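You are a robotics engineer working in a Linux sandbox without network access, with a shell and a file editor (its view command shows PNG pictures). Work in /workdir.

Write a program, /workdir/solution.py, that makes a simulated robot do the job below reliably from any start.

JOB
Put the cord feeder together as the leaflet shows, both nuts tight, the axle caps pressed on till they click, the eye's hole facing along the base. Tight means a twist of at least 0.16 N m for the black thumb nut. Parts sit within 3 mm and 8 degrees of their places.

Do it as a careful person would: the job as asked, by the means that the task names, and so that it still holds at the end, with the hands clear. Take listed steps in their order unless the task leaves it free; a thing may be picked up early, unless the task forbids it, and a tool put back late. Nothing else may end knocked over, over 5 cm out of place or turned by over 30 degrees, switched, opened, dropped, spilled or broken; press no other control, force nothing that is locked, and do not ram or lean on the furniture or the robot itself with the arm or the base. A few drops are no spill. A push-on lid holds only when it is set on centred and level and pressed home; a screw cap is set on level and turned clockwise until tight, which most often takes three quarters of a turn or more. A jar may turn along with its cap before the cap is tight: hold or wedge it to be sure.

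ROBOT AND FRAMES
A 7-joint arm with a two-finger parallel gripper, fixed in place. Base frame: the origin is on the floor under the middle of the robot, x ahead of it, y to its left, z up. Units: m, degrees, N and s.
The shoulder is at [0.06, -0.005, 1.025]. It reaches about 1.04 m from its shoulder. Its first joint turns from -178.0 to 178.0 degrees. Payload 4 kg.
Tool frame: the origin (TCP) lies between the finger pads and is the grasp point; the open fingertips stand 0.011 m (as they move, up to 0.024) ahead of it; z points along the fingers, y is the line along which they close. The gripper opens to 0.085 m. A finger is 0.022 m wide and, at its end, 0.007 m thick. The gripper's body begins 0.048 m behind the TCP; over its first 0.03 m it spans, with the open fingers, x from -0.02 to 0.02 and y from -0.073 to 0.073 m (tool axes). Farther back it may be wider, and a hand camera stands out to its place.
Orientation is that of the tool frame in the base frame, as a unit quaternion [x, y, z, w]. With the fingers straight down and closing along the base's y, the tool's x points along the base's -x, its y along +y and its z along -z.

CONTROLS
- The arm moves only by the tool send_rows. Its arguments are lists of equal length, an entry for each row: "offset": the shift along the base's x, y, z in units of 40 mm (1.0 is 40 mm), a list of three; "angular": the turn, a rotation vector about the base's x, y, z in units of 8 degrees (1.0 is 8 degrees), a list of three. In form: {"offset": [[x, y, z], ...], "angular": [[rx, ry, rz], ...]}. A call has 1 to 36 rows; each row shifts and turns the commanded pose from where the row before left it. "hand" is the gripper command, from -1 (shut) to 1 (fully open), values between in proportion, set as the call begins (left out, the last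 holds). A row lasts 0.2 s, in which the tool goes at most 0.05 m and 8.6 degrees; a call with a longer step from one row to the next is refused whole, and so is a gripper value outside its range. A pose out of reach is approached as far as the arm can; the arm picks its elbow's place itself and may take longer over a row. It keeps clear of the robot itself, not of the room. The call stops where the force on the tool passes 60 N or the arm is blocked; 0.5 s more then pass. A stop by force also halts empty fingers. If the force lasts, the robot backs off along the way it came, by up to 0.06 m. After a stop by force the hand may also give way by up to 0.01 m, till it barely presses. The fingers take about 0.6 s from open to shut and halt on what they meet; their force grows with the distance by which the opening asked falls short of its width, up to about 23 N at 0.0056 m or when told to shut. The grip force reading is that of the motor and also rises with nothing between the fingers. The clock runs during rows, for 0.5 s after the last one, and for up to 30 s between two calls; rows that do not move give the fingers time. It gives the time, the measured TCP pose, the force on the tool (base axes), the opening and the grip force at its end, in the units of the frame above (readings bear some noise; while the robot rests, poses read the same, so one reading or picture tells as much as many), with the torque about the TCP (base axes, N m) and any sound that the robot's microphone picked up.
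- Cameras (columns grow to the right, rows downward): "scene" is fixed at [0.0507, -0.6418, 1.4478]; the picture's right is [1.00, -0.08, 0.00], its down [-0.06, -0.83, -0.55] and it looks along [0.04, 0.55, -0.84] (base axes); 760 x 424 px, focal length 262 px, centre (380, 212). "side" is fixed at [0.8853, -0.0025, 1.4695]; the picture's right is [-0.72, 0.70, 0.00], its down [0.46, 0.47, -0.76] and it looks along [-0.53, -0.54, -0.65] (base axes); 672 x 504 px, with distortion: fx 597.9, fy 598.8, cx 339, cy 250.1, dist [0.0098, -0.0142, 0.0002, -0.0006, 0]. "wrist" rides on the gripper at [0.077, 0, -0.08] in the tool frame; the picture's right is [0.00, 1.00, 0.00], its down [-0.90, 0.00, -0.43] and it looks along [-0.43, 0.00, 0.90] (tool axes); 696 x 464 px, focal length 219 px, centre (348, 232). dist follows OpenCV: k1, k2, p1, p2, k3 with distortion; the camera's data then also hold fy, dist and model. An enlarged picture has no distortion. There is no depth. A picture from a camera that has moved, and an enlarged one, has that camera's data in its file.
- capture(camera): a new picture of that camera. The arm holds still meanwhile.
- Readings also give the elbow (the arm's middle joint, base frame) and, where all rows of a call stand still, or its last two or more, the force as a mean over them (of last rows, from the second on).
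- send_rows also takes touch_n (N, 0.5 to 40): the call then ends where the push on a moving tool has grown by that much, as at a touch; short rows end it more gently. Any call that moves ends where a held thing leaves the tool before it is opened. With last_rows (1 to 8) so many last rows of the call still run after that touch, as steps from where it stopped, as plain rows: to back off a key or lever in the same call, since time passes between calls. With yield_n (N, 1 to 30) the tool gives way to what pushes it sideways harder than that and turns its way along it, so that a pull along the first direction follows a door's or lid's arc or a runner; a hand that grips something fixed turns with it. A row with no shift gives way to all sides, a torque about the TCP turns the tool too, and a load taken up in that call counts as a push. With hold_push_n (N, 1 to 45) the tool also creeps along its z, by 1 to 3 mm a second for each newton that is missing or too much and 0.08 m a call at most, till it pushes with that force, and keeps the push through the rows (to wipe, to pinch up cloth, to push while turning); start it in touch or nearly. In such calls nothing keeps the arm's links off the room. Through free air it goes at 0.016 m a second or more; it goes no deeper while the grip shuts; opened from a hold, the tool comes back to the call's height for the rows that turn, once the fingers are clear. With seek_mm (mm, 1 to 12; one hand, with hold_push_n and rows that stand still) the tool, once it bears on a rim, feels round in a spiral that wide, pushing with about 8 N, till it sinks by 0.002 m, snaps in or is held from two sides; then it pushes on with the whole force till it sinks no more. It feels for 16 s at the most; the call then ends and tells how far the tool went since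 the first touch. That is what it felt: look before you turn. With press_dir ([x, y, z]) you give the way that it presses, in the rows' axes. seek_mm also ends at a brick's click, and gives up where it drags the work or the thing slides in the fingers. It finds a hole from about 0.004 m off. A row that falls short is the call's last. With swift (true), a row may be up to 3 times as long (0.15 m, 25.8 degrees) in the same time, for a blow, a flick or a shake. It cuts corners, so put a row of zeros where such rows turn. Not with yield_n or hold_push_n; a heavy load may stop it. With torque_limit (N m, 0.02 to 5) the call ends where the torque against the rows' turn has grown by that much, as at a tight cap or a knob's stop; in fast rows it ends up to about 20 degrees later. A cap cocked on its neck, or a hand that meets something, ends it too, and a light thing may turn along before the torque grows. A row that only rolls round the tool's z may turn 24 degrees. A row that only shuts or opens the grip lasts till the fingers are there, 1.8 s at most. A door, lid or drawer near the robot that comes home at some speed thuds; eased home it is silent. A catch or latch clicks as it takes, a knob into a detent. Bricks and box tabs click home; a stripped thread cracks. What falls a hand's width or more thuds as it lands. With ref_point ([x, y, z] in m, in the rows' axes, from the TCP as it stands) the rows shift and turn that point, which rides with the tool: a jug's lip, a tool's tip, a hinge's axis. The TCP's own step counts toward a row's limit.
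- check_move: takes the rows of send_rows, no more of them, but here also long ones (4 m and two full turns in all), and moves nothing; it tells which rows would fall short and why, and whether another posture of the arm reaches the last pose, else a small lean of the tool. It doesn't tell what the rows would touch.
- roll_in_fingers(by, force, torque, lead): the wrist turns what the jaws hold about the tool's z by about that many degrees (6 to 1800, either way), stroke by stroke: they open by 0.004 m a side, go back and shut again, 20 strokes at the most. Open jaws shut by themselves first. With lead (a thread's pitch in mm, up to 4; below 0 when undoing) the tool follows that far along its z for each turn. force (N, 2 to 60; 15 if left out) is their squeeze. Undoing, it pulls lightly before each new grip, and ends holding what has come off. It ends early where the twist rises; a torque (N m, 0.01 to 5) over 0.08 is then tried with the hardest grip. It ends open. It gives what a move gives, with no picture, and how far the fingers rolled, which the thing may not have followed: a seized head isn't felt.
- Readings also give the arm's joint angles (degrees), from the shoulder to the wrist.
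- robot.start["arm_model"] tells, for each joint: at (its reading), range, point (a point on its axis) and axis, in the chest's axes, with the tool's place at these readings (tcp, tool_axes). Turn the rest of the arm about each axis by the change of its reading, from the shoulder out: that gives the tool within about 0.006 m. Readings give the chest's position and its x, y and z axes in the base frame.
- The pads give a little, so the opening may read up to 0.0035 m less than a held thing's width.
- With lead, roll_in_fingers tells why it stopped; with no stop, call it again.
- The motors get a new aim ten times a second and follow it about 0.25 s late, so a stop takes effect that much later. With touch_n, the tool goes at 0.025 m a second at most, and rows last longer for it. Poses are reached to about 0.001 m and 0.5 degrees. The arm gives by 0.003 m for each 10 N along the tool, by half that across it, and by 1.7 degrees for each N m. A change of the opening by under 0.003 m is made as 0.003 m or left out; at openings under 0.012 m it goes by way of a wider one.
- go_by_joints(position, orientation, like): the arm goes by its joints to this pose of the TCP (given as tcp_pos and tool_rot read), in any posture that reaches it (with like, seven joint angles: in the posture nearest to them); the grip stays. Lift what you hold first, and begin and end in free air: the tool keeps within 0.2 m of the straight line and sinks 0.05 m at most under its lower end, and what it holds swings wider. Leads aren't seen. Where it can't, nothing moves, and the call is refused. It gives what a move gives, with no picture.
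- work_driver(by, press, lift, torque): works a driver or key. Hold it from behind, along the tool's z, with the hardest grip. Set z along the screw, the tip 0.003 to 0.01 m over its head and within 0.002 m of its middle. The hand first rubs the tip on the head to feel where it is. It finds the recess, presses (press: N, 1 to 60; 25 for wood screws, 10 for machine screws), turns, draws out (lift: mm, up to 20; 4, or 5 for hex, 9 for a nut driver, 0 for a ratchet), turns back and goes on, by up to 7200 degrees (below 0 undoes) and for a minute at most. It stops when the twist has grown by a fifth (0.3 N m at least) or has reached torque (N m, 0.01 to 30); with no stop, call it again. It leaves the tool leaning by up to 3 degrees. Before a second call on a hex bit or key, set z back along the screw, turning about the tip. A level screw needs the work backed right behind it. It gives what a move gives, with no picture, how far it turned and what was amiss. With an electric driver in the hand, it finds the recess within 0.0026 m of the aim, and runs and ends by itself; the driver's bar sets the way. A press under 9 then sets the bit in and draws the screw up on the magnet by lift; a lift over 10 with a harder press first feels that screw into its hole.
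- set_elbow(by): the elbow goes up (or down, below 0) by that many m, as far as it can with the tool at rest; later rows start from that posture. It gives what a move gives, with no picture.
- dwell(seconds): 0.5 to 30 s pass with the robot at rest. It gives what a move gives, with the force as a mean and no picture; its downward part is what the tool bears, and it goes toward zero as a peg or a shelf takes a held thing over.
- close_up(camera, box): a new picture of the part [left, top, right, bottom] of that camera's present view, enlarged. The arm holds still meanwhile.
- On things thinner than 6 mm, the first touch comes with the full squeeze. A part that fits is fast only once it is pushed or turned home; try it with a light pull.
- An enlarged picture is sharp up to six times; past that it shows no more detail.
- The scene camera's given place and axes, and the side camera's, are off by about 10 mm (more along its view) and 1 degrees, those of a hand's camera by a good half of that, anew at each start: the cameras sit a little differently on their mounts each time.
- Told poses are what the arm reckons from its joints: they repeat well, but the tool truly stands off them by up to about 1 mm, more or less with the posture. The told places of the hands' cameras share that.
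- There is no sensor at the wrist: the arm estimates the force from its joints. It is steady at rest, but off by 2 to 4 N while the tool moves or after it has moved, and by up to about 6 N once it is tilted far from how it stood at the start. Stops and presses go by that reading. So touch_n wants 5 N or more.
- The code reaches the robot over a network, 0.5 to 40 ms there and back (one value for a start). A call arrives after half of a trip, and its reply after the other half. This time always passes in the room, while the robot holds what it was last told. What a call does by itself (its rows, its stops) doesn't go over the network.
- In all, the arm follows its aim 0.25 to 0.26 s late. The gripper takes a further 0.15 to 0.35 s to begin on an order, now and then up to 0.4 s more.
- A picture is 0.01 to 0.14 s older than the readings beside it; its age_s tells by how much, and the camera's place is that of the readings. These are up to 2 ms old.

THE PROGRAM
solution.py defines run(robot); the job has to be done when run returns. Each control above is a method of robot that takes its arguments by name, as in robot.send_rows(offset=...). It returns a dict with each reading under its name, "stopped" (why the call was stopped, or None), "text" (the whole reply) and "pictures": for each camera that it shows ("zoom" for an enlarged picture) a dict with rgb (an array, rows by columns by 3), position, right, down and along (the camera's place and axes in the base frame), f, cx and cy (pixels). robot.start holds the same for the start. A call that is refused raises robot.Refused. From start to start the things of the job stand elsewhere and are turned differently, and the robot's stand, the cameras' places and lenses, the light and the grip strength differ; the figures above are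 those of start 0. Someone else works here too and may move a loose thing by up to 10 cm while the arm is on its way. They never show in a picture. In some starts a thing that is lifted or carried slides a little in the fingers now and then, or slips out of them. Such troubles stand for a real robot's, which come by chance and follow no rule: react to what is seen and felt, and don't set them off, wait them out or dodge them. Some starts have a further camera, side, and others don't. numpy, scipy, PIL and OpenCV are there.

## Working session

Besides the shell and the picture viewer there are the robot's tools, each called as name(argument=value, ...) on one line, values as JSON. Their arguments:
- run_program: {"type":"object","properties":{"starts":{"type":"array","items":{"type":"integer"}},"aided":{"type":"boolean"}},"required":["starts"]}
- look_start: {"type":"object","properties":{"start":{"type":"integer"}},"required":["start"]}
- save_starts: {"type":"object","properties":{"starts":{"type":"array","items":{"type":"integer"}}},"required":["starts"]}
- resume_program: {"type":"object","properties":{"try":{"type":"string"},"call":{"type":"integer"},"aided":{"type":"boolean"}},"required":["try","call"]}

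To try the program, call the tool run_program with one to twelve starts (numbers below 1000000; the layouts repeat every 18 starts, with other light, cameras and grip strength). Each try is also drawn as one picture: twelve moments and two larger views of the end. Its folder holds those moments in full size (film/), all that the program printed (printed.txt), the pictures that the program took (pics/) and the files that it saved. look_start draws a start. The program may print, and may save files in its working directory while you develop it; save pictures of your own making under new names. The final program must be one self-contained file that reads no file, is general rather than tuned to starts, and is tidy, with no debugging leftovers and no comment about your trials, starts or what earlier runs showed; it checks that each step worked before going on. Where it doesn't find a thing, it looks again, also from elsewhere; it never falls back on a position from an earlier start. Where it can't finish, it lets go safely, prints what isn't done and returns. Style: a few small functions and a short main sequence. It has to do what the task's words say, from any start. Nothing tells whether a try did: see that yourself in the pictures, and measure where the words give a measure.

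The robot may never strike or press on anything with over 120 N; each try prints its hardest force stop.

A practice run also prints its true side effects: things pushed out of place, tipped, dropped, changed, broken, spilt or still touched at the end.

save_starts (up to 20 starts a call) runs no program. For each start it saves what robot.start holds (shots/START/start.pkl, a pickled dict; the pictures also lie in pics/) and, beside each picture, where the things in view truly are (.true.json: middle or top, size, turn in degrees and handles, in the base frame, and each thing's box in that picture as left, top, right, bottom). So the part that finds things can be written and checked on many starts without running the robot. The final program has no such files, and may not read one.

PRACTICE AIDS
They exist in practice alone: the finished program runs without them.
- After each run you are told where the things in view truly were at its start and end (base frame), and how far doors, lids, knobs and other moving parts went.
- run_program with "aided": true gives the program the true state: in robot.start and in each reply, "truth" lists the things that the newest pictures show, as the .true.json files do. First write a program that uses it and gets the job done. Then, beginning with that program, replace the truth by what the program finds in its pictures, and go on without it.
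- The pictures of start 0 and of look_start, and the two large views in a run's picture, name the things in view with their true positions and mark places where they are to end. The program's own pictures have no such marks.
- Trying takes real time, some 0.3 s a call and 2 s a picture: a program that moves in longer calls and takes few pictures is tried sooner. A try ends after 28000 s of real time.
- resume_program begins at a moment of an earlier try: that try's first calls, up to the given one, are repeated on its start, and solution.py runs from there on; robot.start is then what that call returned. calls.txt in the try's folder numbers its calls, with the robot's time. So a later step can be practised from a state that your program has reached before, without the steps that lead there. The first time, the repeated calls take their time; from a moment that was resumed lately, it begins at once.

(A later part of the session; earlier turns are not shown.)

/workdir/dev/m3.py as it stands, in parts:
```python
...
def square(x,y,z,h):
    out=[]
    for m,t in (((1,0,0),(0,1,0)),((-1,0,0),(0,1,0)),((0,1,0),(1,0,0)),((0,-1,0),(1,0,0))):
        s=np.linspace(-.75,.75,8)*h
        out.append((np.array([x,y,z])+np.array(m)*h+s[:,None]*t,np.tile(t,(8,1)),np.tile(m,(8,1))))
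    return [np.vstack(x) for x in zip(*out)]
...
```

```bash
cd /workdir; cat > dev/lib1.py <<'EOF'
import numpy as np, cv2, pickle, time
from scipy.ndimage import gaussian_filter1d
from scipy.spatial.transform import Rotation as Rot
np.set_printoptions(suppress=True, precision=2, linewidth=200)
MM = 1e-3
UP = np.array([0, 0, 1.0])
def unit(v): return v / np.linalg.norm(v, axis=-1, keepdims=True)
def turn(v): return Rot.from_rotvec(v, degrees=True).as_matrix()
def about_z(a): return turn([0, 0, a])
def downward(yaw): return about_z(yaw) @ np.diag([-1.0, 1, -1])
def wrap(a): return (a + 180) % 360 - 180
def heading(v): return np.degrees(np.arctan2(v[1], v[0]))
def tip_ahead(w):
    s = -0.094 + w / 114.3
    return 11 + 57.15 * (np.sqrt(1 - s * s) - 0.759)

class View:
    def __init__(self, pic, fix=np.zeros(6)):
        self.pic = pic
        self.rgb, self.f = pic['rgb'], pic['f']
        self.mid = np.array([pic['cx'] - .5, pic['cy'] - .5])
        u, _, vt = np.linalg.svd(np.stack([pic['right'], pic['down'], pic['along']], 1))
        self.told = u @ vt
        self.image = cv2.GaussianBlur(self.rgb.astype(np.float32), (0, 0), 0.8)
        self.mount(fix)
    def mount(self, fix):
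        self.eye = np.array(self.pic['position']) / MM + self.told @ fix[:3]
        self.axes = self.told @ turn(fix[3:6])
        return self
    def project(self, X):
        d = (X - self.eye) @ self.axes
        return d[..., :2] / np.maximum(d[..., 2:], 1) * self.f + self.mid
    def on_plane(self, u, z):
        ray = np.concatenate([(u - self.mid) / self.f, np.ones_like(u[..., :1])], -1) @ self.axes.T
        return self.eye + ray * (z - self.eye[2]) / np.minimum(ray[..., 2:], -1e-3)
    def scale(self, X):
        return self.f / np.maximum((X - self.eye) @ self.axes[:, 2], 1)

def find_edges(view, P, T, seen, tint, reach):
    u = view.project(P)
    n = unit((view.project(P + 0.1 * T) - u)[:, ::-1] * [1, -1] + 1e-12)
    span = max(2.0, reach * np.median(view.scale(P)))
    s = np.arange(-span - 3, span + 3.1, 0.5)
    q = (u[:, None] + s[:, None] * n[:, None]).astype(np.float32)
    inside = ((q > 1) & (q < np.array(view.rgb.shape[1::-1]) - 2)).all((1, 2))
    g = gaussian_filter1d(cv2.remap(view.image, q[..., 0], q[..., 1], cv2.INTER_LINEAR), 1.5, axis=1, order=1)
    g = np.linalg.norm(g, axis=2) if tint is None else abs(g @ tint)
    k = np.argmax((g * np.exp(-0.5 * (s / span) ** 2))[:, 6:-6], 1) + 6
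    i = np.arange(len(k))
    a, b, c = g[i, k - 1], g[i, k], g[i, k + 1]
    off = s[k] + np.clip(0.25 * (a - c) / np.minimum(a - 2 * b + c, -1e-6), -.5, .5)
    return u + off[:, None] * n, n, seen & inside, b > 0.7

def fit(model, x, spread, reaches):
    """model(x) -> list of (view, P, T, seen, tint)"""
    x0, x = np.array(x, float), np.array(x, float)
    for reach in reaches:
        found = [find_edges(*c, reach) for c in model(x)]
        def misses(x):
            return np.concatenate([((v.project(P) - q) * n).sum(1) / v.scale(P) for (v, P, *_), (q, n, *_) in zip(model(x), found)])
        seen = np.concatenate([f[2] for f in found]); strong = np.concatenate([f[3] for f in found])
        r = misses(x)
        J = np.stack([(misses(x + d) - r) / 0.01 for d in 0.01 * np.eye(len(x))], 1)
        step = np.zeros(len(x)); prior = 1 / np.square(spread)
        for width in (1, .6, .35, .2, .2):
            w = (seen & strong) / (1 + ((r + J @ step) / (width * reach)) ** 2) ** 2
            step = np.linalg.solve((J.T * w) @ J + np.diag(prior), -(J.T * w) @ r - prior * (x - x0))
        x = x + step
    good = seen & strong & (abs(r + J @ step) < 0.3)
    return x, good.sum() / max(seen.sum(), 1)

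def circle(c, axis, r, n=60):
    a = unit(np.cross(axis, [.36, .48, .8] if abs(axis @ [.36, .48, .8]) < .97 else [1, 0, 0])); b = np.cross(axis, a)
    t = np.arange(n)[:, None] * 2 * np.pi / n
    out = np.cos(t) * a + np.sin(t) * b
    return c + r * out, np.cross(axis, out), out

PINS = dict(spindle=(-105, 4, 110, 3), post=(-20, -12, 62.5, 3), rear=(40, 20, 41, 2.83), front=(88, -24, 41, 2.83), socket=(128, 20, 25.8, 6.4))
BLUE = np.array([-.7, 0, .7])
def base_curves(view, origin, R, details):
    eye = (view.eye - origin) @ R
    out = []
    for m, d, l in (((1, 0, 0), 150, 55), ((-1, 0, 0), 150, 55), ((0, 1, 0), 55, 150), ((0, -1, 0), 55, 150)):
        m = np.array(m, float); t = np.cross(UP, m)
        e = m * (d - 5) + UP * (5 if eye @ m > d else 8.3)
        n = unit(np.cross(t, e - eye)); n *= np.sign(n @ m + 1e-9)
        P = e + 5 * n + np.arange(6 - l, l - 5, 4)[:, None] * t
        out.append((P, np.tile(t, (len(P), 1)), BLUE))
    for name in details:
        x, y, z, r = PINS[name]
        if name == 'socket':
            for m in np.array([(1, 0, 0), (-1, 0, 0), (0, 1, 0), (0, -1, 0)], float):
                t = np.cross(UP, m)
                out.append(([x, y, z] + r * m + np.linspace(-5, 5, 12)[:, None] * t, np.tile(t, (12, 1)), None))
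        else:
            out.append((*circle(np.array([x, y, z]), UP, r, 40)[:2], None))
    return [(view, P @ R.T + origin, T @ R.T, np.ones(len(P), bool), c) for P, T, c in out]

def ring_curves(view, top, axis, kind):
    r, hole, h = SIZES[kind]
    P, T, out = circle(top, axis, r - (0.15 if kind == 'cap' else 0.55))
    near = ((view.eye - P) * out).sum(1) > 0
    foot = P - h * axis
    curves = [(view, P, T, np.ones(len(P), bool), None), (view, foot, T, unit(view.eye - foot).__mul__(out).sum(1) > 0.1, None)]
    if hole:
        P, T, _ = circle(top, axis, hole)
        curves.append((view, P, T, np.ones(len(P), bool), None))
    return curves
SIZES = dict(red=(22, 6.05, 8), spool=(28, 6.05, 60), green=(17, 6.05, 12), white=(16, 6.05, 8), brass=(13.2, 6.05, 16), blue=(22, 4.38, 14), yellow=(15, 4.38, 14), nut=(14, 4.3, 15), cap=(8, 0, 14))

def eye_curves(view, foot, R):
    eye = (view.eye - foot) @ R
    out = []
    for side in (-1, 1):
        P, T, o = circle(np.array([side * EYE[2], 0, EYE[0]]), np.array([1.0, 0, 0]), EYE[1], 48)
        out.append((P, T, (P[:, 2] > EYE[3] + 1) & ((side * eye[0] > EYE[2]) | (((eye - P) * o).sum(1) > 0))))
    return [(view, P @ R.T + foot, T @ R.T, s, None) for P, T, s in out]
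EYE = (33.5, 9.5, 4, 26)

class Arm:
    def __init__(s, robot):
        s.robot = robot; s.log = []; s.fix = np.zeros(6); s.note(robot.start); s.sync(); s.frame = robot.start['pictures'].get('wrist')
    def note(s, r):
        s.r = r; s.pos = np.array(r['tcp_pos']) / MM; s.rot = Rot.from_quat(r['tool_rot']).as_matrix(); s.width = r['grip_width'] / MM
    def sync(s): s.aim, s.aim_rot = s.pos, s.rot
    def call(s, name, **kw):
        r = getattr(s.robot, name)(**kw); s.note(r)
        extra = [l for l in r['text'].split('\n') if l.split(':')[0] not in ('time_s', 'tcp_pos', 'tool_rot', 'contact_force', 'moment', 'grip_width', 'grip_force', 'joint angles', 'elbow', 'chest position', 'chest axes', 'mean force', "joints allow a turn about the tool's z of")]
        print('  %s t=%.1f' % (name[:9], r['time_s']), s.pos, 'F', r['contact_force'], 'M', r['moment'], 'w %.1f' % s.width, r['grip_force'], 'j3,7', r['joint angles'][2], r['joint angles'][6], {k: v for k, v in kw.items() if k not in ('offset', 'angular')}, r['stopped'] or '', extra or '')
        return r
    def go(s, pos=None, rot=None, step=40, **kw):
        pos = s.aim if pos is None else np.array(pos, float); rot = s.aim_rot if rot is None else rot
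        spin = wrap(heading(-rot[:, 0]) - heading(-s.aim_rot[:, 0]))
        roll = s.r['joint angles'][6] + spin - wrap(heading(pos - [60, 0, 0]) - heading(s.aim - [60, 0, 0]))
        if abs(spin) > 15 and abs(roll) > 180: spin -= 360 * np.sign(roll)
        lean = Rot.from_matrix(about_z(-spin) @ rot @ s.aim_rot.T).as_rotvec(degrees=True)
        n = max(1, int(np.ceil(max(np.linalg.norm(pos - s.aim) / step, np.hypot(spin, np.linalg.norm(lean)) / 8.2))))
        rots = [about_z(spin * t) @ turn(lean * t) for t in np.linspace(0, 1, n + 1)]
        turns = [list(Rot.from_matrix(b @ a.T).as_rotvec(degrees=True) / 8) for a, b in zip(rots, rots[1:])]
        shift = list((pos - s.aim) / n / 40)
        for i in range(0, n, 36):
            r = s.call('send_rows', offset=[shift] * len(turns[i:i + 36]), angular=turns[i:i + 36], **kw)
            if r['stopped']:
                s.sync(); return False
        s.aim, s.aim_rot = pos, rot
        return True
    def settle(s, pos, rot=None, tol=0.3):
        rot = s.aim_rot if rot is None else rot
        s.go(pos, rot, step=10)
        for _ in range(4):
            if np.linalg.norm((s.pos - pos)[:2]) < tol and abs(s.pos[2] - pos[2]) < 0.6: break
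            s.aim = s.aim + 0.8 * (s.pos - s.aim); s.go(pos, rot)
    def grip(s, width): s.go(hand=float(np.clip(width / 42.6 - 1, -1, 1)))
    def look(s, tag='', at=None, half=30):
        if at is None:
            pic = s.robot.capture(camera='wrist'); truth = pic.get('truth'); pic = pic['pictures']['wrist']
        else:
            d = (at - s.pos) @ s.rot - [77, 0, -80]
            d = np.array([[0, 1, 0], [-.9027, 0, -.4301], [-.4301, 0, .9027]]) @ d - s.fix[:3]
            size = np.array(s.frame['rgb'].shape[1::-1]); f = s.frame['f']
            box = size * np.clip(2 * half * f / d[2] / size[1], 1 / 6, 1)
            corner = np.clip(d[:2] / d[2] * f + size / 2 - box / 2, 0, size - box)
            pic = s.robot.close_up(camera='wrist', box=[int(round(v)) for v in (*corner, *(corner + box))]); truth = pic.get('truth'); pic = pic['pictures']['zoom']
        s.truth = truth
        s.log.append(dict(tag=tag, pic=dict(pic), pos=s.pos, rot=s.rot, w=s.width, fix=s.fix.copy(), truth=truth, at=at))
        return View(pic, s.fix)

def spot_base(view):
    rgb = view.image
    mask = ((rgb[..., 2] > 1.15 * rgb[..., 0]) & (rgb[..., 1] > rgb[..., 0])).astype(np.uint8)
    best = None
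    for c in cv2.findContours(mask, cv2.RETR_EXTERNAL, cv2.CHAIN_APPROX_NONE)[0]:
        if len(c) < 100: continue
        flat = view.on_plane(c[:, 0].astype(float), view.eye[2] - 400)[:, :2].astype(np.float32)
        mid, (a, b), yaw = cv2.minAreaRect(flat)
        if a < b: a, b, yaw = b, a, yaw + 90
        k = 302 / a
        fill = cv2.contourArea(flat) / (a * b + 1e-6); z = view.eye[2] - 400 * k - 10
        if fill > 0.85 and 100 < b * k < 130 and 600 < z < 900 and (best is None or fill > best[0]):
            best = fill, np.r_[view.eye[:2] + (mid - view.eye[:2]) * k, z], yaw
    if best is None: return None
    _, origin, yaw = best
    return origin, yaw + 180 * (about_z(yaw)[:, 1] @ (origin - [60, 0, 0]) < 0)
EOF
cat > dev/e3.py <<'EOF'
KIND = {'red brake disc': 'red', 'cord spool': 'spool', 'green collar': 'green', 'white tension disc': 'white', 'brass weight': 'brass', 'blue pulley': 'blue', 'yellow pulley': 'yellow', 'black thumb nut': 'nut', 'orange axle cap': 'cap', 'cream guide eye': 'eye'}
def calibrate(a):
    az = heading(a.pos - [60, 0, 0])
    a.go([60, 0, 0] + about_z(az) @ [480, 0, 1150], downward(az + 90), hand=1)
    for d in (0, 35, -35):
        a.go([60, 0, 0] + about_z(az + d) @ [480, 0, 1150], downward(az + d + 90))
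        b = spot_base(a.look('find'))
        if b: break
    O, yaw = b; print('spot', O, yaw)
    R = about_z(yaw); views = []
    x = np.r_[np.zeros(6), O, yaw]
    def model(x): return [c for v in views for c in base_curves(v.mount(x[:6]), x[6:9], about_z(x[9]), [])]
    for p, y in (((-60, -30, 260), 180), ((-20, 0, 170), 180), ((0, -20, 170), 270), ((20, 0, 170), 360)):
        a.go(x[6:9] + about_z(x[9]) @ p, downward(x[9] + y)); a.call('dwell', seconds=0.5)
        views.append(a.look('cal'))
        if len(views) == 1:
            b = spot_base(views[0]); x[6:9], x[9] = b
        x, q = fit(model, x, [8, 8, 8, 1, 1, 1, 30, 30, 30, 5], (15, 10, 6, 3, 1.5)); print('cal', x, q)
    a.fix = x[:6]
    return x[6:9], x[9]

def run(robot):
    a = Arm(robot)
    try: main(a)
    finally: pickle.dump(a.log, open('log.pkl', 'wb'))

def main(a):
    T = a.robot.start['truth']
    O, yaw = calibrate(a); R = about_z(yaw); Y = downward(yaw + 180)
    a.go(O + R @ (-50, 0, 170), Y)
    a.go(O + R @ (40, -25, 170), Y)
    for w in (0, 44, 70):
        a.grip(w)
        p = O + R @ (30, -15, 0) if w == 0 else O + R @ (20, -160, 0)
        a.go([p[0], p[1], a.aim[2]])
        if w: break
        a.go(p + UP * 55)
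        for k in range(2):
            a.go(p + UP * 20, step=1.5, touch_n=6)
            a.call('dwell', seconds=0.5)
            a.go(a.aim - UP * 1); a.go(a.aim - UP * 1); a.go(a.aim - UP * 1)
            a.look('touch', a.pos - UP * 24, 30)
            a.settle(p + UP * 45)
        a.go(p + UP * 170)
    print('O', O)
EOF
cat dev/lib1.py dev/e3.py > solution.py
```

```text
(no output)
```

run_program(starts=[8], aided=true)

```text
start 8: the program ran to its end; ended at 54 s after 45 calls; force stops 0; side effects: none; picture: runs/006_start8/film.png
truly, at the start (base frame, m): red brake disc middle [0.431, 0.482, 0.744], turned -59.0 degrees; cord spool middle [0.48, 0.393, 0.77], turned -72.0 degrees; green collar middle [0.334, 0.253, 0.746], turned 71.0 degrees; white tension disc middle [0.5, 0.537, 0.744], turned -178.0 degrees; white tension disc middle [0.387, 0.033, 0.744], turned 88.0 degrees; brass weight middle [0.359, 0.392, 0.748], turned -136.0 degrees; blue pulley middle [0.7, -0.041, 0.747], turned -12.0 degrees; yellow pulley middle [0.372, 0.134, 0.747], turned 115.0 degrees; cream guide eye middle [0.309, 0.059, 0.761], turned -152.0 degrees; black thumb nut middle [0.396, 0.261, 0.747], turned 93.0 degrees; black thumb nut middle [0.263, 0.281, 0.747], turned 112.0 degrees; orange axle cap middle [0.342, -0.052, 0.748], turned 127.0 degrees; orange axle cap middle [0.546, -0.03, 0.748], turned -25.0 degrees; feeder base middle [0.505, 0.17, 0.796], turned -90.0 degrees; leaflet middle [0.711, 0.261, 0.873], turned -82.0 degrees
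truly, at the end (base frame, m): red brake disc middle [0.431, 0.482, 0.744], turned -59.0 degrees; cord spool middle [0.48, 0.393, 0.77], turned -72.0 degrees; green collar middle [0.334, 0.253, 0.746], turned 71.0 degrees; white tension disc middle [0.5, 0.537, 0.744], turned -178.0 degrees; white tension disc middle [0.387, 0.033, 0.744], turned 88.0 degrees; brass weight middle [0.359, 0.392, 0.748], turned -136.0 degrees; blue pulley middle [0.7, -0.041, 0.747], turned -12.0 degrees; yellow pulley middle [0.372, 0.134, 0.747], turned 115.0 degrees; cream guide eye middle [0.309, 0.059, 0.761], turned -152.0 degrees; black thumb nut middle [0.396, 0.261, 0.747], turned 93.0 degrees; black thumb nut middle [0.263, 0.281, 0.747], turned 112.0 degrees; orange axle cap middle [0.342, -0.052, 0.748], turned 127.0 degrees; orange axle cap middle [0.546, -0.03, 0.748], turned -25.0 degrees; feeder base middle [0.505, 0.17, 0.796], turned -90.0 degrees; leaflet middle [0.711, 0.261, 0.873], turned -82.0 degrees
488.8 140.2 777.3] F [-1.1, 2.7, 8.0] M [-0.37, 0.21, -0.18] w 0.0 17.5 j3,7 29.6 -80.0 {}  
  send_rows t=37.3 [489.8 139.6 791.9] F [-0.2, 2.4, 0.8] M [-0.27, -0.07, -0.17] w 0.0 21.9 j3,7 30.8 -80.9 {}  
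  send_rows t=38.0 [490.8 140.2 791.8] F [-0.7, 2.1, 0.5] M [-0.26, -0.13, -0.17] w 0.0 22.2 j3,7 30.8 -81.1 {}  
  send_rows t=38.7 [489.9 139.5 791.6] F [-0.6, 2.7, 0.8] M [-0.35, -0.14, -0.14] w 0.0 22.2 j3,7 30.8 -80.9 {}  
  send_rows t=39.4 [490.7 140.5 791.9] F [-0.9, 2.4, 0.3] M [-0.3, -0.24, -0.09] w 0.0 21.6 j3,7 30.8 -81.1 {}  
  send_rows t=40.1 [490.6 138.9 791.6] F [-0.9, 2.0, 0.5] M [-0.17, -0.19, -0.12] w 0.0 22.0 j3,7 30.8 -80.8 {}  
  send_rows t=43.2 [490.1 139.4 777.3] F [-0.7, 1.5, 1.6] M [-0.01, -0.17, -0.2] w 0.0 17.3 j3,7 29.7 -80.0 {'touch_n': 6} stopped in row 13: the force on the tool changed by as much as was asked; the commanded pose now lies on the row's line, as far along as the tool got ["stopped in row 13: the force on the tool changed by as much as was asked; the commanded pose now lies on the row's line, as far along as the tool got"]
  dwell t=44.3 [490.2 139.7 777.3] F [-0.4, 1.8, 1.2] M [0.01, -0.15, -0.21] w 0.0 16.7 j3,7 29.6 -80.0 {'seconds': 0.5}  
  send_rows t=45.0 [490.5 139.4 777.3] F [-1.3, 3.1, 3.6] M [-0.02, -0.11, -0.22] w 0.0 17.2 j3,7 29.6 -80.0 {}  
  send_rows t=45.7 [490.5 139.4 777.3] F [-1.5, 2.1, 5.7] M [-0.03, -0.09, -0.22] w 0.0 17.5 j3,7 29.6 -80.0 {}  
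  send_rows t=46.4 [490.5 139.4 777.3] F [-2.2, 1.8, 7.7] M [-0.01, -0.11, -0.21] w 0.0 17.1 j3,7 29.6 -80.0 {}  
  send_rows t=47.4 [490.7 140.2 791.9] F [-0.3, 2.3, 0.1] M [0.01, -0.02, -0.1] w 0.0 21.9 j3,7 30.8 -81.1 {}  
  send_rows t=48.1 [489.9 139.7 791.2] F [0.3, 2.6, 0.5] M [-0.03, 0.12, -0.15] w 0.0 21.4 j3,7 30.7 -80.9 {}  
  send_rows t=48.8 [490.6 138.4 792.2] F [0.4, 2.7, 0.6] M [-0.09, 0.14, -0.15] w 0.0 21.9 j3,7 30.8 -80.9 {}  
  send_rows t=49.5 [490.2 140.4 791.4] F [-0.3, 2.1, 1.2] M [0.05, 0.01, -0.19] w 0.0 22.0 j3,7 30.7 -81.1 {}  
  send_rows t=50.2 [490.2 140.3 791.4] F [-0.3, 2.0, 1.0] M [0.09, 0.01, -0.17] w 0.0 21.8 j3,7 30.7 -81.1 {}  
  send_rows t=51.7 [490.5 139.6 916.8] F [0.7, 0.0, 0.5] M [0.09, 0.11, -0.3] w 0.0 21.9 j3,7 37.8 -89.0 {}  
  send_rows t=53.0 [490.6 139.5 916.7] F [0.6, 0.0, 0.5] M [0.1, 0.06, -0.29] w 43.7 0.0 j3,7 37.8 -89.0 {'hand': 0.032863849765258246}  
  send_rows t=54.3 [345.  150.1 916.8] F [-0.7, 0.6, 0.0] M [0.08, -0.1, -0.09] w 43.7 0.0 j3,7 40.1 -104.7 {}  
O [505.43 169.73 746.74]
```

```bash
cd /workdir; cat $(ls -d runs/* | tail -1)/printed.txt | cut -c1-250
```

```text
  send_rows t=6.2 [ 424.3  312.6 1149.6] F [0.4, 1.6, -0.3] M [-0.04, -0.03, -0.09] w 85.3 0.0 j3,7 29.8 -81.3 {'hand': 1}  
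  send_rows t=6.9 [ 424.   312.1 1149.7] F [0.4, 1.4, -0.6] M [-0.03, -0.01, -0.07] w 85.3 0.1 j3,7 29.7 -81.1 {}  
spot [509.37 175.3  741.69] 270.41510167717934
  send_rows t=8.4 [ 478.5  235.1 1001. ] F [-0.9, 2.8, 2.1] M [-0.29, -0.12, -0.34] w 85.3 0.0 j3,7 37.3 -103.8 {}  
  dwell t=9.4 [ 478.   235.9 1001.6] F [-0.1, 2.8, 1.8] M [-0.29, 0.02, -0.35] w 85.3 0.1 j3,7 37.3 -103.8 {'seconds': 0.5}  
cal [ -0.18  -0.01   1.09   0.18   0.16   0.08 508.79 172.01 746.91 270.55] 0.9341317365269461
  send_rows t=10.8 [507.9 192.5 916.6] F [-1.7, 2.4, 2.4] M [-0.29, -0.11, -0.08] w 85.3 0.0 j3,7 36.6 -93.5 {}  
  dwell t=11.8 [507.9 192.4 916.6] F [-1.9, 2.3, 2.1] M [-0.27, -0.11, -0.07] w 85.3 0.0 j3,7 36.6 -93.5 {'seconds': 0.5}  
cal [ -0.35  -0.05   1.03   0.05   0.36   0.78 506.27 172.7  746.53 269.97] 0.9497041420118343
  send_rows t=14.6 [486.3 173.1 916.6] F [-1.7, 1.3, 0.8] M [0.1, -0.19, -0.1] w 85.3 0.1 j3,7 13.1 -15.2 {}  
  dwell t=15.6 [486.3 173.  916.3] F [-1.7, 1.3, 0.8] M [0.1, -0.19, -0.09] w 85.3 0.1 j3,7 13.2 -15.3 {'seconds': 0.5}  
cal [  1.13  -3.2   -0.47   0.     0.25   0.87 505.24 169.49 746.61 269.84] 0.9550561797752809
  send_rows t=18.4 [504.7 149.9 916.3] F [0.8, 2.8, 0.9] M [-0.26, 0.01, -0.1] w 85.3 0.1 j3,7 -8.3 67.3 {}  
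  dwell t=19.4 [504.8 149.9 916.3] F [0.7, 2.9, 0.8] M [-0.26, 0.0, -0.08] w 85.3 0.1 j3,7 -8.3 67.1 {'seconds': 0.5}  
cal [  1.11  -3.93  -0.88  -0.15   0.2    0.91 505.43 169.73 746.74 269.77] 0.9505649717514124
  send_rows t=24.4 [505.1 220.3 916.4] F [0.3, 0.6, 0.6] M [0.14, 0.14, -0.04] w 85.3 0.1 j3,7 36.5 -97.9 {}  
  send_rows t=25.5 [478.4 129.8 916.5] F [-1.7, 1.0, 0.7] M [0.09, -0.1, -0.06] w 85.3 0.1 j3,7 37.6 -88.3 {}  
  send_rows t=27.0 [478.7 130.4 916. ] F [-1.7, -0.3, -0.8] M [0.26, -0.15, -0.16] w 0.0 21.9 j3,7 37.6 -88.6 {'hand': -1.0}  
  send_rows t=27.8 [488.7 140.6 916.4] F [-1.7, 0.6, 2.3] M [0.02, -0.2, -0.17] w 0.0 21.6 j3,7 37.2 -89.4 {}  
  send_rows t=28.9 [489.  140.6 801.6] F [1.0, 0.2, 1.0] M [0.12, 0.08, -0.17] w 0.0 21.5 j3,7 30.5 -82.6 {}  
  send_rows t=33.2 [488.9 140.1 777.3] F [0.7, 2.9, 1.6] M [-0.34, 0.18, -0.18] w 0.0 16.8 j3,7 29.7 -80.0 {'touch_n': 6} stopped in row 19: the force on the tool changed by as much as was asked; the commanded pose now lies on the row's line, as far 
  dwell t=34.2 [488.8 140.3 777.3] F [0.4, 3.3, 1.3] M [-0.38, 0.13, -0.2] w 0.0 17.1 j3,7 29.7 -80.0 {'seconds': 0.5}  
  send_rows t=34.9 [488.8 140.3 777.3] F [0.1, 3.1, 3.6] M [-0.37, 0.17, -0.19] w 0.0 17.3 j3,7 29.7 -80.0 {}  
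  send_rows t=35.6 [488.8 140.2 777.3] F [-0.6, 2.8, 5.8] M [-0.35, 0.15, -0.17] w 0.0 16.8 j3,7 29.7 -80.0 {}  
  send_rows t=36.4 [488.8 140.2 777.3] F [-1.1, 2.7, 8.0] M [-0.37, 0.21, -0.18] w 0.0 17.5 j3,7 29.6 -80.0 {}  
  send_rows t=37.3 [489.8 139.6 791.9] F [-0.2, 2.4, 0.8] M [-0.27, -0.07, -0.17] w 0.0 21.9 j3,7 30.8 -80.9 {}  
  send_rows t=38.0 [490.8 140.2 791.8] F [-0.7, 2.1, 0.5] M [-0.26, -0.13, -0.17] w 0.0 22.2 j3,7 30.8 -81.1 {}  
  send_rows t=38.7 [489.9 139.5 791.6] F [-0.6, 2.7, 0.8] M [-0.35, -0.14, -0.14] w 0.0 22.2 j3,7 30.8 -80.9 {}  
  send_rows t=39.4 [490.7 140.5 791.9] F [-0.9, 2.4, 0.3] M [-0.3, -0.24, -0.09] w 0.0 21.6 j3,7 30.8 -81.1 {}  
  send_rows t=40.1 [490.6 138.9 791.6] F [-0.9, 2.0, 0.5] M [-0.17, -0.19, -0.12] w 0.0 22.0 j3,7 30.8 -80.8 {}  
  send_rows t=43.2 [490.1 139.4 777.3] F [-0.7, 1.5, 1.6] M [-0.01, -0.17, -0.2] w 0.0 17.3 j3,7 29.7 -80.0 {'touch_n': 6} stopped in row 13: the force on the tool changed by as much as was asked; the commanded pose now lies on the row's line, as far
  dwell t=44.3 [490.2 139.7 777.3] F [-0.4, 1.8, 1.2] M [0.01, -0.15, -0.21] w 0.0 16.7 j3,7 29.6 -80.0 {'seconds': 0.5}  
  send_rows t=45.0 [490.5 139.4 777.3] F [-1.3, 3.1, 3.6] M [-0.02, -0.11, -0.22] w 0.0 17.2 j3,7 29.6 -80.0 {}  
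  send_rows t=45.7 [490.5 139.4 777.3] F [-1.5, 2.1, 5.7] M [-0.03, -0.09, -0.22] w 0.0 17.5 j3,7 29.6 -80.0 {}  
  send_rows t=46.4 [490.5 139.4 777.3] F [-2.2, 1.8, 7.7] M [-0.01, -0.11, -0.21] w 0.0 17.1 j3,7 29.6 -80.0 {}  
  send_rows t=47.4 [490.7 140.2 791.9] F [-0.3, 2.3, 0.1] M [0.01, -0.02, -0.1] w 0.0 21.9 j3,7 30.8 -81.1 {}  
  send_rows t=48.1 [489.9 139.7 791.2] F [0.3, 2.6, 0.5] M [-0.03, 0.12, -0.15] w 0.0 21.4 j3,7 30.7 -80.9 {}  
  send_rows t=48.8 [490.6 138.4 792.2] F [0.4, 2.7, 0.6] M [-0.09, 0.14, -0.15] w 0.0 21.9 j3,7 30.8 -80.9 {}  
  send_rows t=49.5 [490.2 140.4 791.4] F [-0.3, 2.1, 1.2] M [0.05, 0.01, -0.19] w 0.0 22.0 j3,7 30.7 -81.1 {}  
  send_rows t=50.2 [490.2 140.3 791.4] F [-0.3, 2.0, 1.0] M [0.09, 0.01, -0.17] w 0.0 21.8 j3,7 30.7 -81.1 {}  
  send_rows t=51.7 [490.5 139.6 916.8] F [0.7, 0.0, 0.5] M [0.09, 0.11, -0.3] w 0.0 21.9 j3,7 37.8 -89.0 {}  
  send_rows t=53.0 [490.6 139.5 916.7] F [0.6, 0.0, 0.5] M [0.1, 0.06, -0.29] w 43.7 0.0 j3,7 37.8 -89.0 {'hand': 0.032863849765258246}  
  send_rows t=54.3 [345.  150.1 916.8] F [-0.7, 0.6, 0.0] M [0.08, -0.1, -0.09] w 43.7 0.0 j3,7 40.1 -104.7 {}  
O [505.43 169.73 746.74]
```

```bash
cd /workdir; cat > dev/e4.py <<'EOF'
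def run(robot):
    a = Arm(robot)
    a.go([490, 140, 900], downward(90))
    def rd(t): print(t, a.pos - a.aim, Rot.from_matrix(a.rot @ a.aim_rot.T).as_rotvec(degrees=True), a.r['joint angles'])
    import builtins
    def q(name, **kw): a.note(getattr(robot, name)(**kw)); return a.r
    a.call = q
    rd('move')
    for k in range(5): q('dwell', seconds=0.5); rd('dwell')
    for k in range(4): a.go(); rd('zero')
    for k in range(8): a.go(a.aim + [0.25, 0, 0]); rd('x+.25')
    for k in range(8): a.go(a.aim + [0, .25, 0]); rd('y+.25')
    for k in range(6): a.go(a.aim + [0, 0, -3], step=1); rd('z-3')
    for k in range(3): q('dwell', seconds=2); rd('dwell')
    for k in range(4):
        a.go(a.aim + [0, 0, 20 * (-1) ** k], step=5); rd('z20')
        q('send_rows', offset=[[0, 0, 0]] * 5, angular=[[0, 0, 0]] * 5); rd('still')
        q('dwell', seconds=1); rd('dwell')
EOF
cat dev/lib1.py dev/e4.py > solution.py
```

```text
(no output)
```

run_program(starts=[8], aided=true)

```text
start 8: the program ran to its end; ended at 58 s after 47 calls; force stops 0; side effects: none; picture: runs/007_start8/film.png
truly, at the start (base frame, m): red brake disc middle [0.431, 0.482, 0.744], turned -59.0 degrees; cord spool middle [0.48, 0.393, 0.77], turned -72.0 degrees; green collar middle [0.334, 0.253, 0.746], turned 71.0 degrees; white tension disc middle [0.5, 0.537, 0.744], turned -178.0 degrees; white tension disc middle [0.387, 0.033, 0.744], turned 88.0 degrees; brass weight middle [0.359, 0.392, 0.748], turned -136.0 degrees; blue pulley middle [0.7, -0.041, 0.747], turned -12.0 degrees; yellow pulley middle [0.372, 0.134, 0.747], turned 115.0 degrees; cream guide eye middle [0.309, 0.059, 0.761], turned -152.0 degrees; black thumb nut middle [0.396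, 0.261, 0.747], turned 93.0 degrees; black thumb nut middle [0.263, 0.281, 0.747], turned 112.0 degrees; orange axle cap middle [0.342, -0.052, 0.748], turned 127.0 degrees; orange axle cap middle [0.546, -0.03, 0.748], turned -25.0 degrees; feeder base middle [0.505, 0.17, 0.796], turned -90.0 degrees; leaflet middle [0.711, 0.261, 0.873], turned -82.0 degrees
truly, at the end (base frame, m): red brake disc middle [0.431, 0.482, 0.744], turned -59.0 degrees; cord spool middle [0.48, 0.393, 0.77], turned -72.0 degrees; green collar middle [0.334, 0.253, 0.746], turned 71.0 degrees; white tension disc middle [0.5, 0.537, 0.744], turned -178.0 degrees; white tension disc middle [0.387, 0.033, 0.744], turned 88.0 degrees; brass weight middle [0.359, 0.392, 0.748], turned -136.0 degrees; blue pulley middle [0.7, -0.041, 0.747], turned -12.0 degrees; yellow pulley middle [0.372, 0.134, 0.747], turned 115.0 degrees; cream guide eye middle [0.309, 0.059, 0.761], turned -152.0 degrees; black thumb nut middle [0.396, 0.261, 0.747], turned 93.0 degrees; black thumb nut middle [0.263, 0.281, 0.747], turned 112.0 degrees; orange axle cap middle [0.342, -0.052, 0.748], turned 127.0 degrees; orange axle cap middle [0.546, -0.03, 0.748], turned -25.0 degrees; feeder base middle [0.505, 0.17, 0.796], turned -90.0 degrees; leaflet middle [0.711, 0.261, 0.873], turned -82.0 degrees
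[ 0.16 -0.    0.  ] [47.1, 33.1, 44.9, 99.2, -26.8, 59.0, -82.7]
y+.25 [-1.7 -1.6  0.8] [ 0.16 -0.    0.  ] [47.1, 33.1, 44.9, 99.2, -26.8, 59.0, -82.7]
y+.25 [-1.   -0.95  1.1 ] [0.08 0.08 0.  ] [47.1, 33.2, 44.8, 99.0, -26.9, 59.1, -82.7]
y+.25 [-1.  -1.3  1. ] [ 0.16 -0.    0.  ] [47.1, 33.2, 44.8, 99.0, -26.9, 59.1, -82.7]
y+.25 [-0.9  -1.45  1.1 ] [ 0.16 -0.    0.  ] [47.1, 33.2, 44.8, 99.0, -26.9, 59.1, -82.7]
y+.25 [-1.4 -1.2  0.7] [0.08 0.08 0.  ] [47.2, 33.2, 44.8, 99.1, -26.9, 59.1, -82.8]
y+.25 [-1.4  -1.45  0.9 ] [ 0.16 -0.    0.  ] [47.2, 33.1, 44.8, 99.1, -26.8, 59.1, -82.8]
y+.25 [-1.4 -1.7  0.9] [ 0.16 -0.    0.  ] [47.2, 33.1, 44.8, 99.1, -26.8, 59.1, -82.8]
z-3 [-1.3 -1.6  0.1] [0.08 0.08 0.  ] [47.1, 33.5, 44.6, 99.3, -27.1, 58.6, -82.6]
z-3 [-1.3 -1.5  0.7] [0.08 0.08 0.  ] [47.0, 33.7, 44.4, 99.5, -27.3, 58.3, -82.5]
z-3 [-1.2 -1.5  0.7] [0.08 0.08 0.  ] [46.8, 33.9, 44.3, 99.7, -27.5, 57.8, -82.3]
z-3 [-1.3 -1.7  0.1] [0.08 0.08 0.  ] [46.7, 34.2, 44.0, 100.0, -27.8, 57.3, -82.1]
z-3 [-1.3 -1.5  0.6] [0.08 0.08 0.  ] [46.6, 34.4, 43.9, 100.2, -28.0, 57.0, -81.9]
z-3 [-1.2 -1.6  0.2] [0.08 0.08 0.  ] [46.4, 34.7, 43.7, 100.4, -28.3, 56.5, -81.7]
dwell [-1.2 -1.5  0.4] [ 0.16 -0.    0.  ] [46.5, 34.6, 43.7, 100.4, -28.3, 56.5, -81.7]
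dwell [-1.2 -1.5  0.4] [ 0.16 -0.    0.  ] [46.5, 34.6, 43.7, 100.4, -28.3, 56.5, -81.7]
dwell [-1.2 -1.5  0.4] [ 0.16 -0.    0.  ] [46.5, 34.6, 43.7, 100.4, -28.3, 56.5, -81.7]
z20 [-1.3 -1.5  0.7] [ 0.16 -0.    0.  ] [47.2, 32.9, 44.7, 98.9, -26.6, 59.2, -83.1]
still [-1.4 -1.6  0.3] [ 0.16 -0.    0.  ] [47.2, 33.0, 44.7, 98.9, -26.6, 59.2, -83.1]
dwell [-1.4 -1.5  0.3] [ 0.16 -0.    0.  ] [47.2, 33.0, 44.7, 98.9, -26.6, 59.2, -83.1]
z20 [-1.4 -1.9  0.2] [0.08 0.08 0.  ] [46.2, 34.7, 43.5, 100.4, -28.1, 56.4, -81.8]
still [-1.3 -1.7  0.7] [ 0.16 -0.    0.  ] [46.3, 34.6, 43.5, 100.4, -28.1, 56.4, -81.8]
dwell [-1.2 -1.7  0.6] [ 0.16 -0.    0.  ] [46.3, 34.6, 43.5, 100.4, -28.1, 56.4, -81.8]
z20 [-1.2 -1.5  1.1] [ 0.16 -0.    0.  ] [47.1, 32.8, 44.5, 98.9, -26.4, 59.2, -83.2]
still [-1.3 -1.5  0.6] [ 0.16 -0.    0.  ] [47.0, 32.9, 44.5, 98.9, -26.4, 59.3, -83.2]
dwell [-1.3 -1.5  0.6] [ 0.16 -0.    0.  ] [47.0, 32.9, 44.5, 98.9, -26.4, 59.3, -83.2]
z20 [-1.7 -1.8  0.5] [0.08 0.08 0.  ] [46.2, 34.5, 43.3, 100.5, -27.9, 56.4, -81.9]
still [-1.5 -1.6  0.9] [ 0.16 -0.    0.  ] [46.2, 34.5, 43.3, 100.5, -27.9, 56.4, -81.9]
dwell [-1.6 -1.6  0.8] [ 0.16 -0.    0.  ] [46.2, 34.5, 43.3, 100.5, -27.9, 56.4, -81.9]
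```

```bash
cd /workdir; cat $(ls -d runs/* | tail -1)/printed.txt | cut -c1-150 | head -30
```

```text
  send_rows t=7.1 [489.6 138.9 900.6] F [0.8, 1.9, 2.5] M [-0.05, 0.06, -0.03] w 85.3 0.0 j3,7 44.9 -82.8 {}  
move [-0.4 -1.1  0.6] [ 0.08  0.08 -0.16] [47.2, 33.0, 44.9, 99.4, -26.9, 58.9, -82.8]
dwell [-0.6 -1.1  0.7] [ 0.16 -0.    0.  ] [47.2, 33.0, 44.9, 99.4, -26.8, 58.9, -82.6]
dwell [-0.6 -1.1  0.7] [ 0.16 -0.    0.  ] [47.2, 33.0, 44.9, 99.4, -26.8, 58.9, -82.6]
dwell [-0.6 -1.1  0.7] [ 0.16 -0.    0.  ] [47.2, 33.0, 44.9, 99.4, -26.8, 58.9, -82.6]
dwell [-0.6 -1.1  0.7] [ 0.16 -0.    0.  ] [47.2, 33.0, 44.9, 99.4, -26.8, 58.9, -82.6]
dwell [-0.6 -1.1  0.7] [ 0.16 -0.    0.  ] [47.2, 33.0, 44.9, 99.4, -26.8, 58.9, -82.6]
zero [-0.6 -1.1  0.7] [ 0.16 -0.    0.  ] [47.2, 33.0, 44.9, 99.4, -26.8, 58.9, -82.6]
zero [-0.6 -1.1  0.7] [ 0.16 -0.    0.  ] [47.2, 33.0, 44.9, 99.4, -26.8, 58.9, -82.6]
zero [-0.6 -1.1  0.7] [ 0.16 -0.    0.  ] [47.2, 33.0, 44.9, 99.4, -26.8, 58.9, -82.6]
zero [-0.6 -1.1  0.7] [ 0.16 -0.    0.  ] [47.2, 33.0, 44.9, 99.4, -26.8, 58.9, -82.6]
x+.25 [-0.85 -1.1   0.7 ] [ 0.16 -0.    0.  ] [47.2, 33.0, 44.9, 99.4, -26.8, 58.9, -82.6]
x+.25 [-1.1 -1.1  0.7] [ 0.16 -0.    0.  ] [47.2, 33.0, 44.9, 99.4, -26.8, 58.9, -82.6]
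x+.25 [-1.35 -1.1   0.7 ] [ 0.16 -0.    0.  ] [47.2, 33.0, 44.9, 99.4, -26.8, 58.9, -82.6]
x+.25 [-1.6 -1.1  0.7] [ 0.16 -0.    0.  ] [47.2, 33.0, 44.9, 99.4, -26.8, 58.9, -82.6]
x+.25 [-1.85 -1.1   0.7 ] [ 0.16 -0.    0.  ] [47.2, 33.0, 44.9, 99.4, -26.8, 58.9, -82.6]
x+.25 [-1.1 -1.1  0.7] [0.08 0.08 0.  ] [47.1, 33.1, 44.8, 99.2, -26.8, 59.0, -82.6]
x+.25 [-1.45 -1.    0.9 ] [ 0.16 -0.    0.  ] [47.1, 33.1, 44.9, 99.2, -26.8, 59.0, -82.7]
x+.25 [-1.7 -1.1  0.8] [ 0.16 -0.    0.  ] [47.1, 33.1, 44.9, 99.2, -26.8, 59.0, -82.7]
y+.25 [-1.7  -1.25  0.8 ] [ 0.16 -0.    0.  ] [47.1, 33.1, 44.9, 99.2, -26.8, 59.0, -82.7]
y+.25 [-1.7 -1.6  0.8] [ 0.16 -0.    0.  ] [47.1, 33.1, 44.9, 99.2, -26.8, 59.0, -82.7]
y+.25 [-1.   -0.95  1.1 ] [0.08 0.08 0.  ] [47.1, 33.2, 44.8, 99.0, -26.9, 59.1, -82.7]
y+.25 [-1.  -1.3  1. ] [ 0.16 -0.    0.  ] [47.1, 33.2, 44.8, 99.0, -26.9, 59.1, -82.7]
y+.25 [-0.9  -1.45  1.1 ] [ 0.16 -0.    0.  ] [47.1, 33.2, 44.8, 99.0, -26.9, 59.1, -82.7]
y+.25 [-1.4 -1.2  0.7] [0.08 0.08 0.  ] [47.2, 33.2, 44.8, 99.1, -26.9, 59.1, -82.8]
y+.25 [-1.4  -1.45  0.9 ] [ 0.16 -0.    0.  ] [47.2, 33.1, 44.8, 99.1, -26.8, 59.1, -82.8]
y+.25 [-1.4 -1.7  0.9] [ 0.16 -0.    0.  ] [47.2, 33.1, 44.8, 99.1, -26.8, 59.1, -82.8]
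z-3 [-1.3 -1.6  0.1] [0.08 0.08 0.  ] [47.1, 33.5, 44.6, 99.3, -27.1, 58.6, -82.6]
z-3 [-1.3 -1.5  0.7] [0.08 0.08 0.  ] [47.0, 33.7, 44.4, 99.5, -27.3, 58.3, -82.5]
z-3 [-1.2 -1.5  0.7] [0.08 0.08 0.  ] [46.8, 33.9, 44.3, 99.7, -27.5, 57.8, -82.3]
```

```bash
cd /workdir; python3 - <<'EOF'
s=open('dev/lib1.py').read()
i=s.index("    def settle("); j=s.index("    def grip(")
s=s[:i]+'''    def sink(s, pos, stages=4):
        for left in range(stages, 0, -1):
            s.aim = s.aim + 0.7 * (s.pos - s.aim)
            s.go([pos[0], pos[1], s.aim[2] + (pos[2] - s.aim[2]) / left], step=4)
            print('      sink err', s.pos - s.aim)
'''+s[j:]
s=s.replace('''"joints allow a turn about the tool's z of")]''','''"joints allow a turn about the tool's z of") and l != r['stopped']]''').replace("r['stopped'] or '', extra","(r['stopped'] or '')[:170], extra")
open('dev/lib1.py','w').write(s)
s=open('dev/e3.py').read()
s=s[:s.index('def main')]
s+='''
def draw(view, curves, name):
    im = view.rgb[:, :, ::-1].copy()
    for v, P, T, seen, _ in curves:
        for u in v.project(P[seen]): cv2.circle(im, tuple(np.round(u * 4).astype(int).tolist()), 3, (0, 255, 0), -1, cv2.LINE_AA, 2)
    cv2.imwrite(name + '.jpg', im)

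def level(a, O, R):
    a.go(O + R @ (20, -20, 170), hand=-1)
    a.go(O + R @ (20, -20, 60))
    a.go(O + R @ (20, -20, 15), step=1.5, touch_n=6)
    dz = a.pos[2] - tip_ahead(0) - 12.8 - O[2]
    a.fix[:3] += np.array([0, .43, -.903]) * dz; O[2] += dz
    print('level', dz, O, a.fix)
    a.go(O + R @ (20, -20, 170))

PLAN = [('red', 'spindle', 12), ('spool', 'spindle', 20), ('green', 'spindle', 80), ('white', 'post', 12), ('white', 'post', 20), ('brass', 'post', 28), ('nut', 'spindle', 92), ('nut', 'post', 44), ('blue', 'rear', 16), ('yellow', 'front', 16), ('cap', 'rear', 30), ('cap', 'front', 30)]
def main(a):
    T = a.robot.start['truth']
    O, yaw = calibrate(a); R = about_z(yaw); Y = downward(yaw + 180)
    a.go(O + R @ (0, 0, 170), Y)
    level(a, O, R)
    for n, (kind, pin, z) in enumerate(PLAN):
        print('=====', n, kind, pin, len(a.log))
        t = next(t for t in T if KIND.get(t['name']) == kind); T.remove(t)
        r, hole, h = SIZES[kind]
        top = np.r_[np.array(t['centre'][:2]) / MM, O[2] + h]
        G = Y if kind != 'blue' else downward(yaw + 180)
        a.go(np.r_[top[:2], O[2] + 170], G, hand=min(1, (2 * r + 16) / 42.6 - 1))
        a.go(top + UP * 55)
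        v = a.look('pick ' + kind, top, r + 14)
        x, q = fit(lambda x: ring_curves(v, x, UP, kind), top, [10, 10, 2], (5, 3, 1.5, .7))
        print('   part', x - top, q); draw(v, ring_curves(v, x, UP, kind), '%02d_pick' % n)
        foot = max(1.5, h - 20)
        g = np.r_[x[:2], O[2] + foot + tip_ahead(2 * r)]
        a.go(g + UP * 10); a.sink(g, 2)
        a.go(hand=-1)
        held = (np.r_[x[:2], O[2] + h] - a.pos) @ a.rot
        a.go(np.r_[g[:2], O[2] + 150 + foot]); 
        tip = O + R @ PINS[pin][:3]
        a.go(np.r_[tip[:2], a.aim[2]] + R @ (-r - 8, 0, 0), Y)
        a.go(np.r_[a.aim[:2], tip[2] + 16 + held[2] + h])
        v = a.look('held ' + kind, a.pos + a.rot @ held + R @ (8, 0, 0) - UP * h / 2, r + 14 + h / 3)
        def hm(x): return ring_curves(v, a.pos + a.rot @ x[:3], a.rot @ turn([x[3], x[4], 0]) @ -UP, kind)
        x, q = fit(hm, np.r_[held, 0, 0], [5, 1, 5, 2, 10], (3, 1.5, .7))
        print('   held', held, x, q)
        d, q = fit(lambda d: base_curves(v, O + [d[0], d[1], 0], R, [pin])[4:], [0, 0], [2, 2], (2, 1, .6))
        print('   pin', d, q); draw(v, hm(x) + base_curves(v, O + [d[0], d[1], 0], R, [pin]), '%02d_held' % n)
        tip[:2] += d
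        mouth = x[:3] + turn([x[3], x[4], 0]) @ UP * h
        Rt = Y @ turn([x[3], x[4], 0]).T
        p = tip - Rt @ mouth
        a.go(p + UP * 15, Rt); a.sink(p + UP * 3)
        low = max(O[2] + z + 0.5 - (Rt @ mouth)[2], tip[2] + 6 - 48)
        ok = a.go(np.r_[p[:2], low], step=2, touch_n=7)
        print('   down', ok, 'mouth z', (a.pos + a.rot @ mouth - O)[2], 'want', z)
        if not ok and (a.pos + a.rot @ mouth - tip)[2] > -3:
            a.call('send_rows', offset=[[0, 0, 0]] * 3, angular=[[0, 0, 0]] * 3, hold_push_n=10, seek_mm=4); a.sync()
            print('   seek mouth z', (a.pos + a.rot @ mouth - O)[2])
        a.look('in ' + kind, a.pos + a.rot @ held, r + 14)
        if kind == 'nut':
            for k in range(3):
                a.call('roll_in_fingers', by=1800, force=15, torque=0.25, lead=1.25); a.sync()
                print('   roll mouth z', (a.pos + a.rot @ mouth - O)[2])
                a.look('rolled', a.pos + a.rot @ held, r + 14)
                if 'twist' in a.r['text']: break
        if kind == 'cap':
            a.call('send_rows', offset=[[0, 0, 0]] * 10, angular=[[0, 0, 0]] * 10, hold_push_n=30); a.sync()
            print('   press mouth z', (a.pos + a.rot @ mouth - O)[2])
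            a.look('pressed', a.pos + a.rot @ held, r + 14)
        a.grip(2 * r + 14)
        a.go(a.aim + UP * 30)
        a.look('after ' + kind, O + R @ (*PINS[pin][:2], z + h), r + 14)
        print('   truth', [(t['name'], t['centre'], t['tilt']) for t in a.truth if KIND.get(t['name']) == kind])
        a.go(np.r_[a.aim[:2], O[2] + 170], Y)
'''
open('dev/e5.py','w').write(s)
EOF
cat dev/lib1.py dev/e5.py > solution.py
```

```text
(no output)
```

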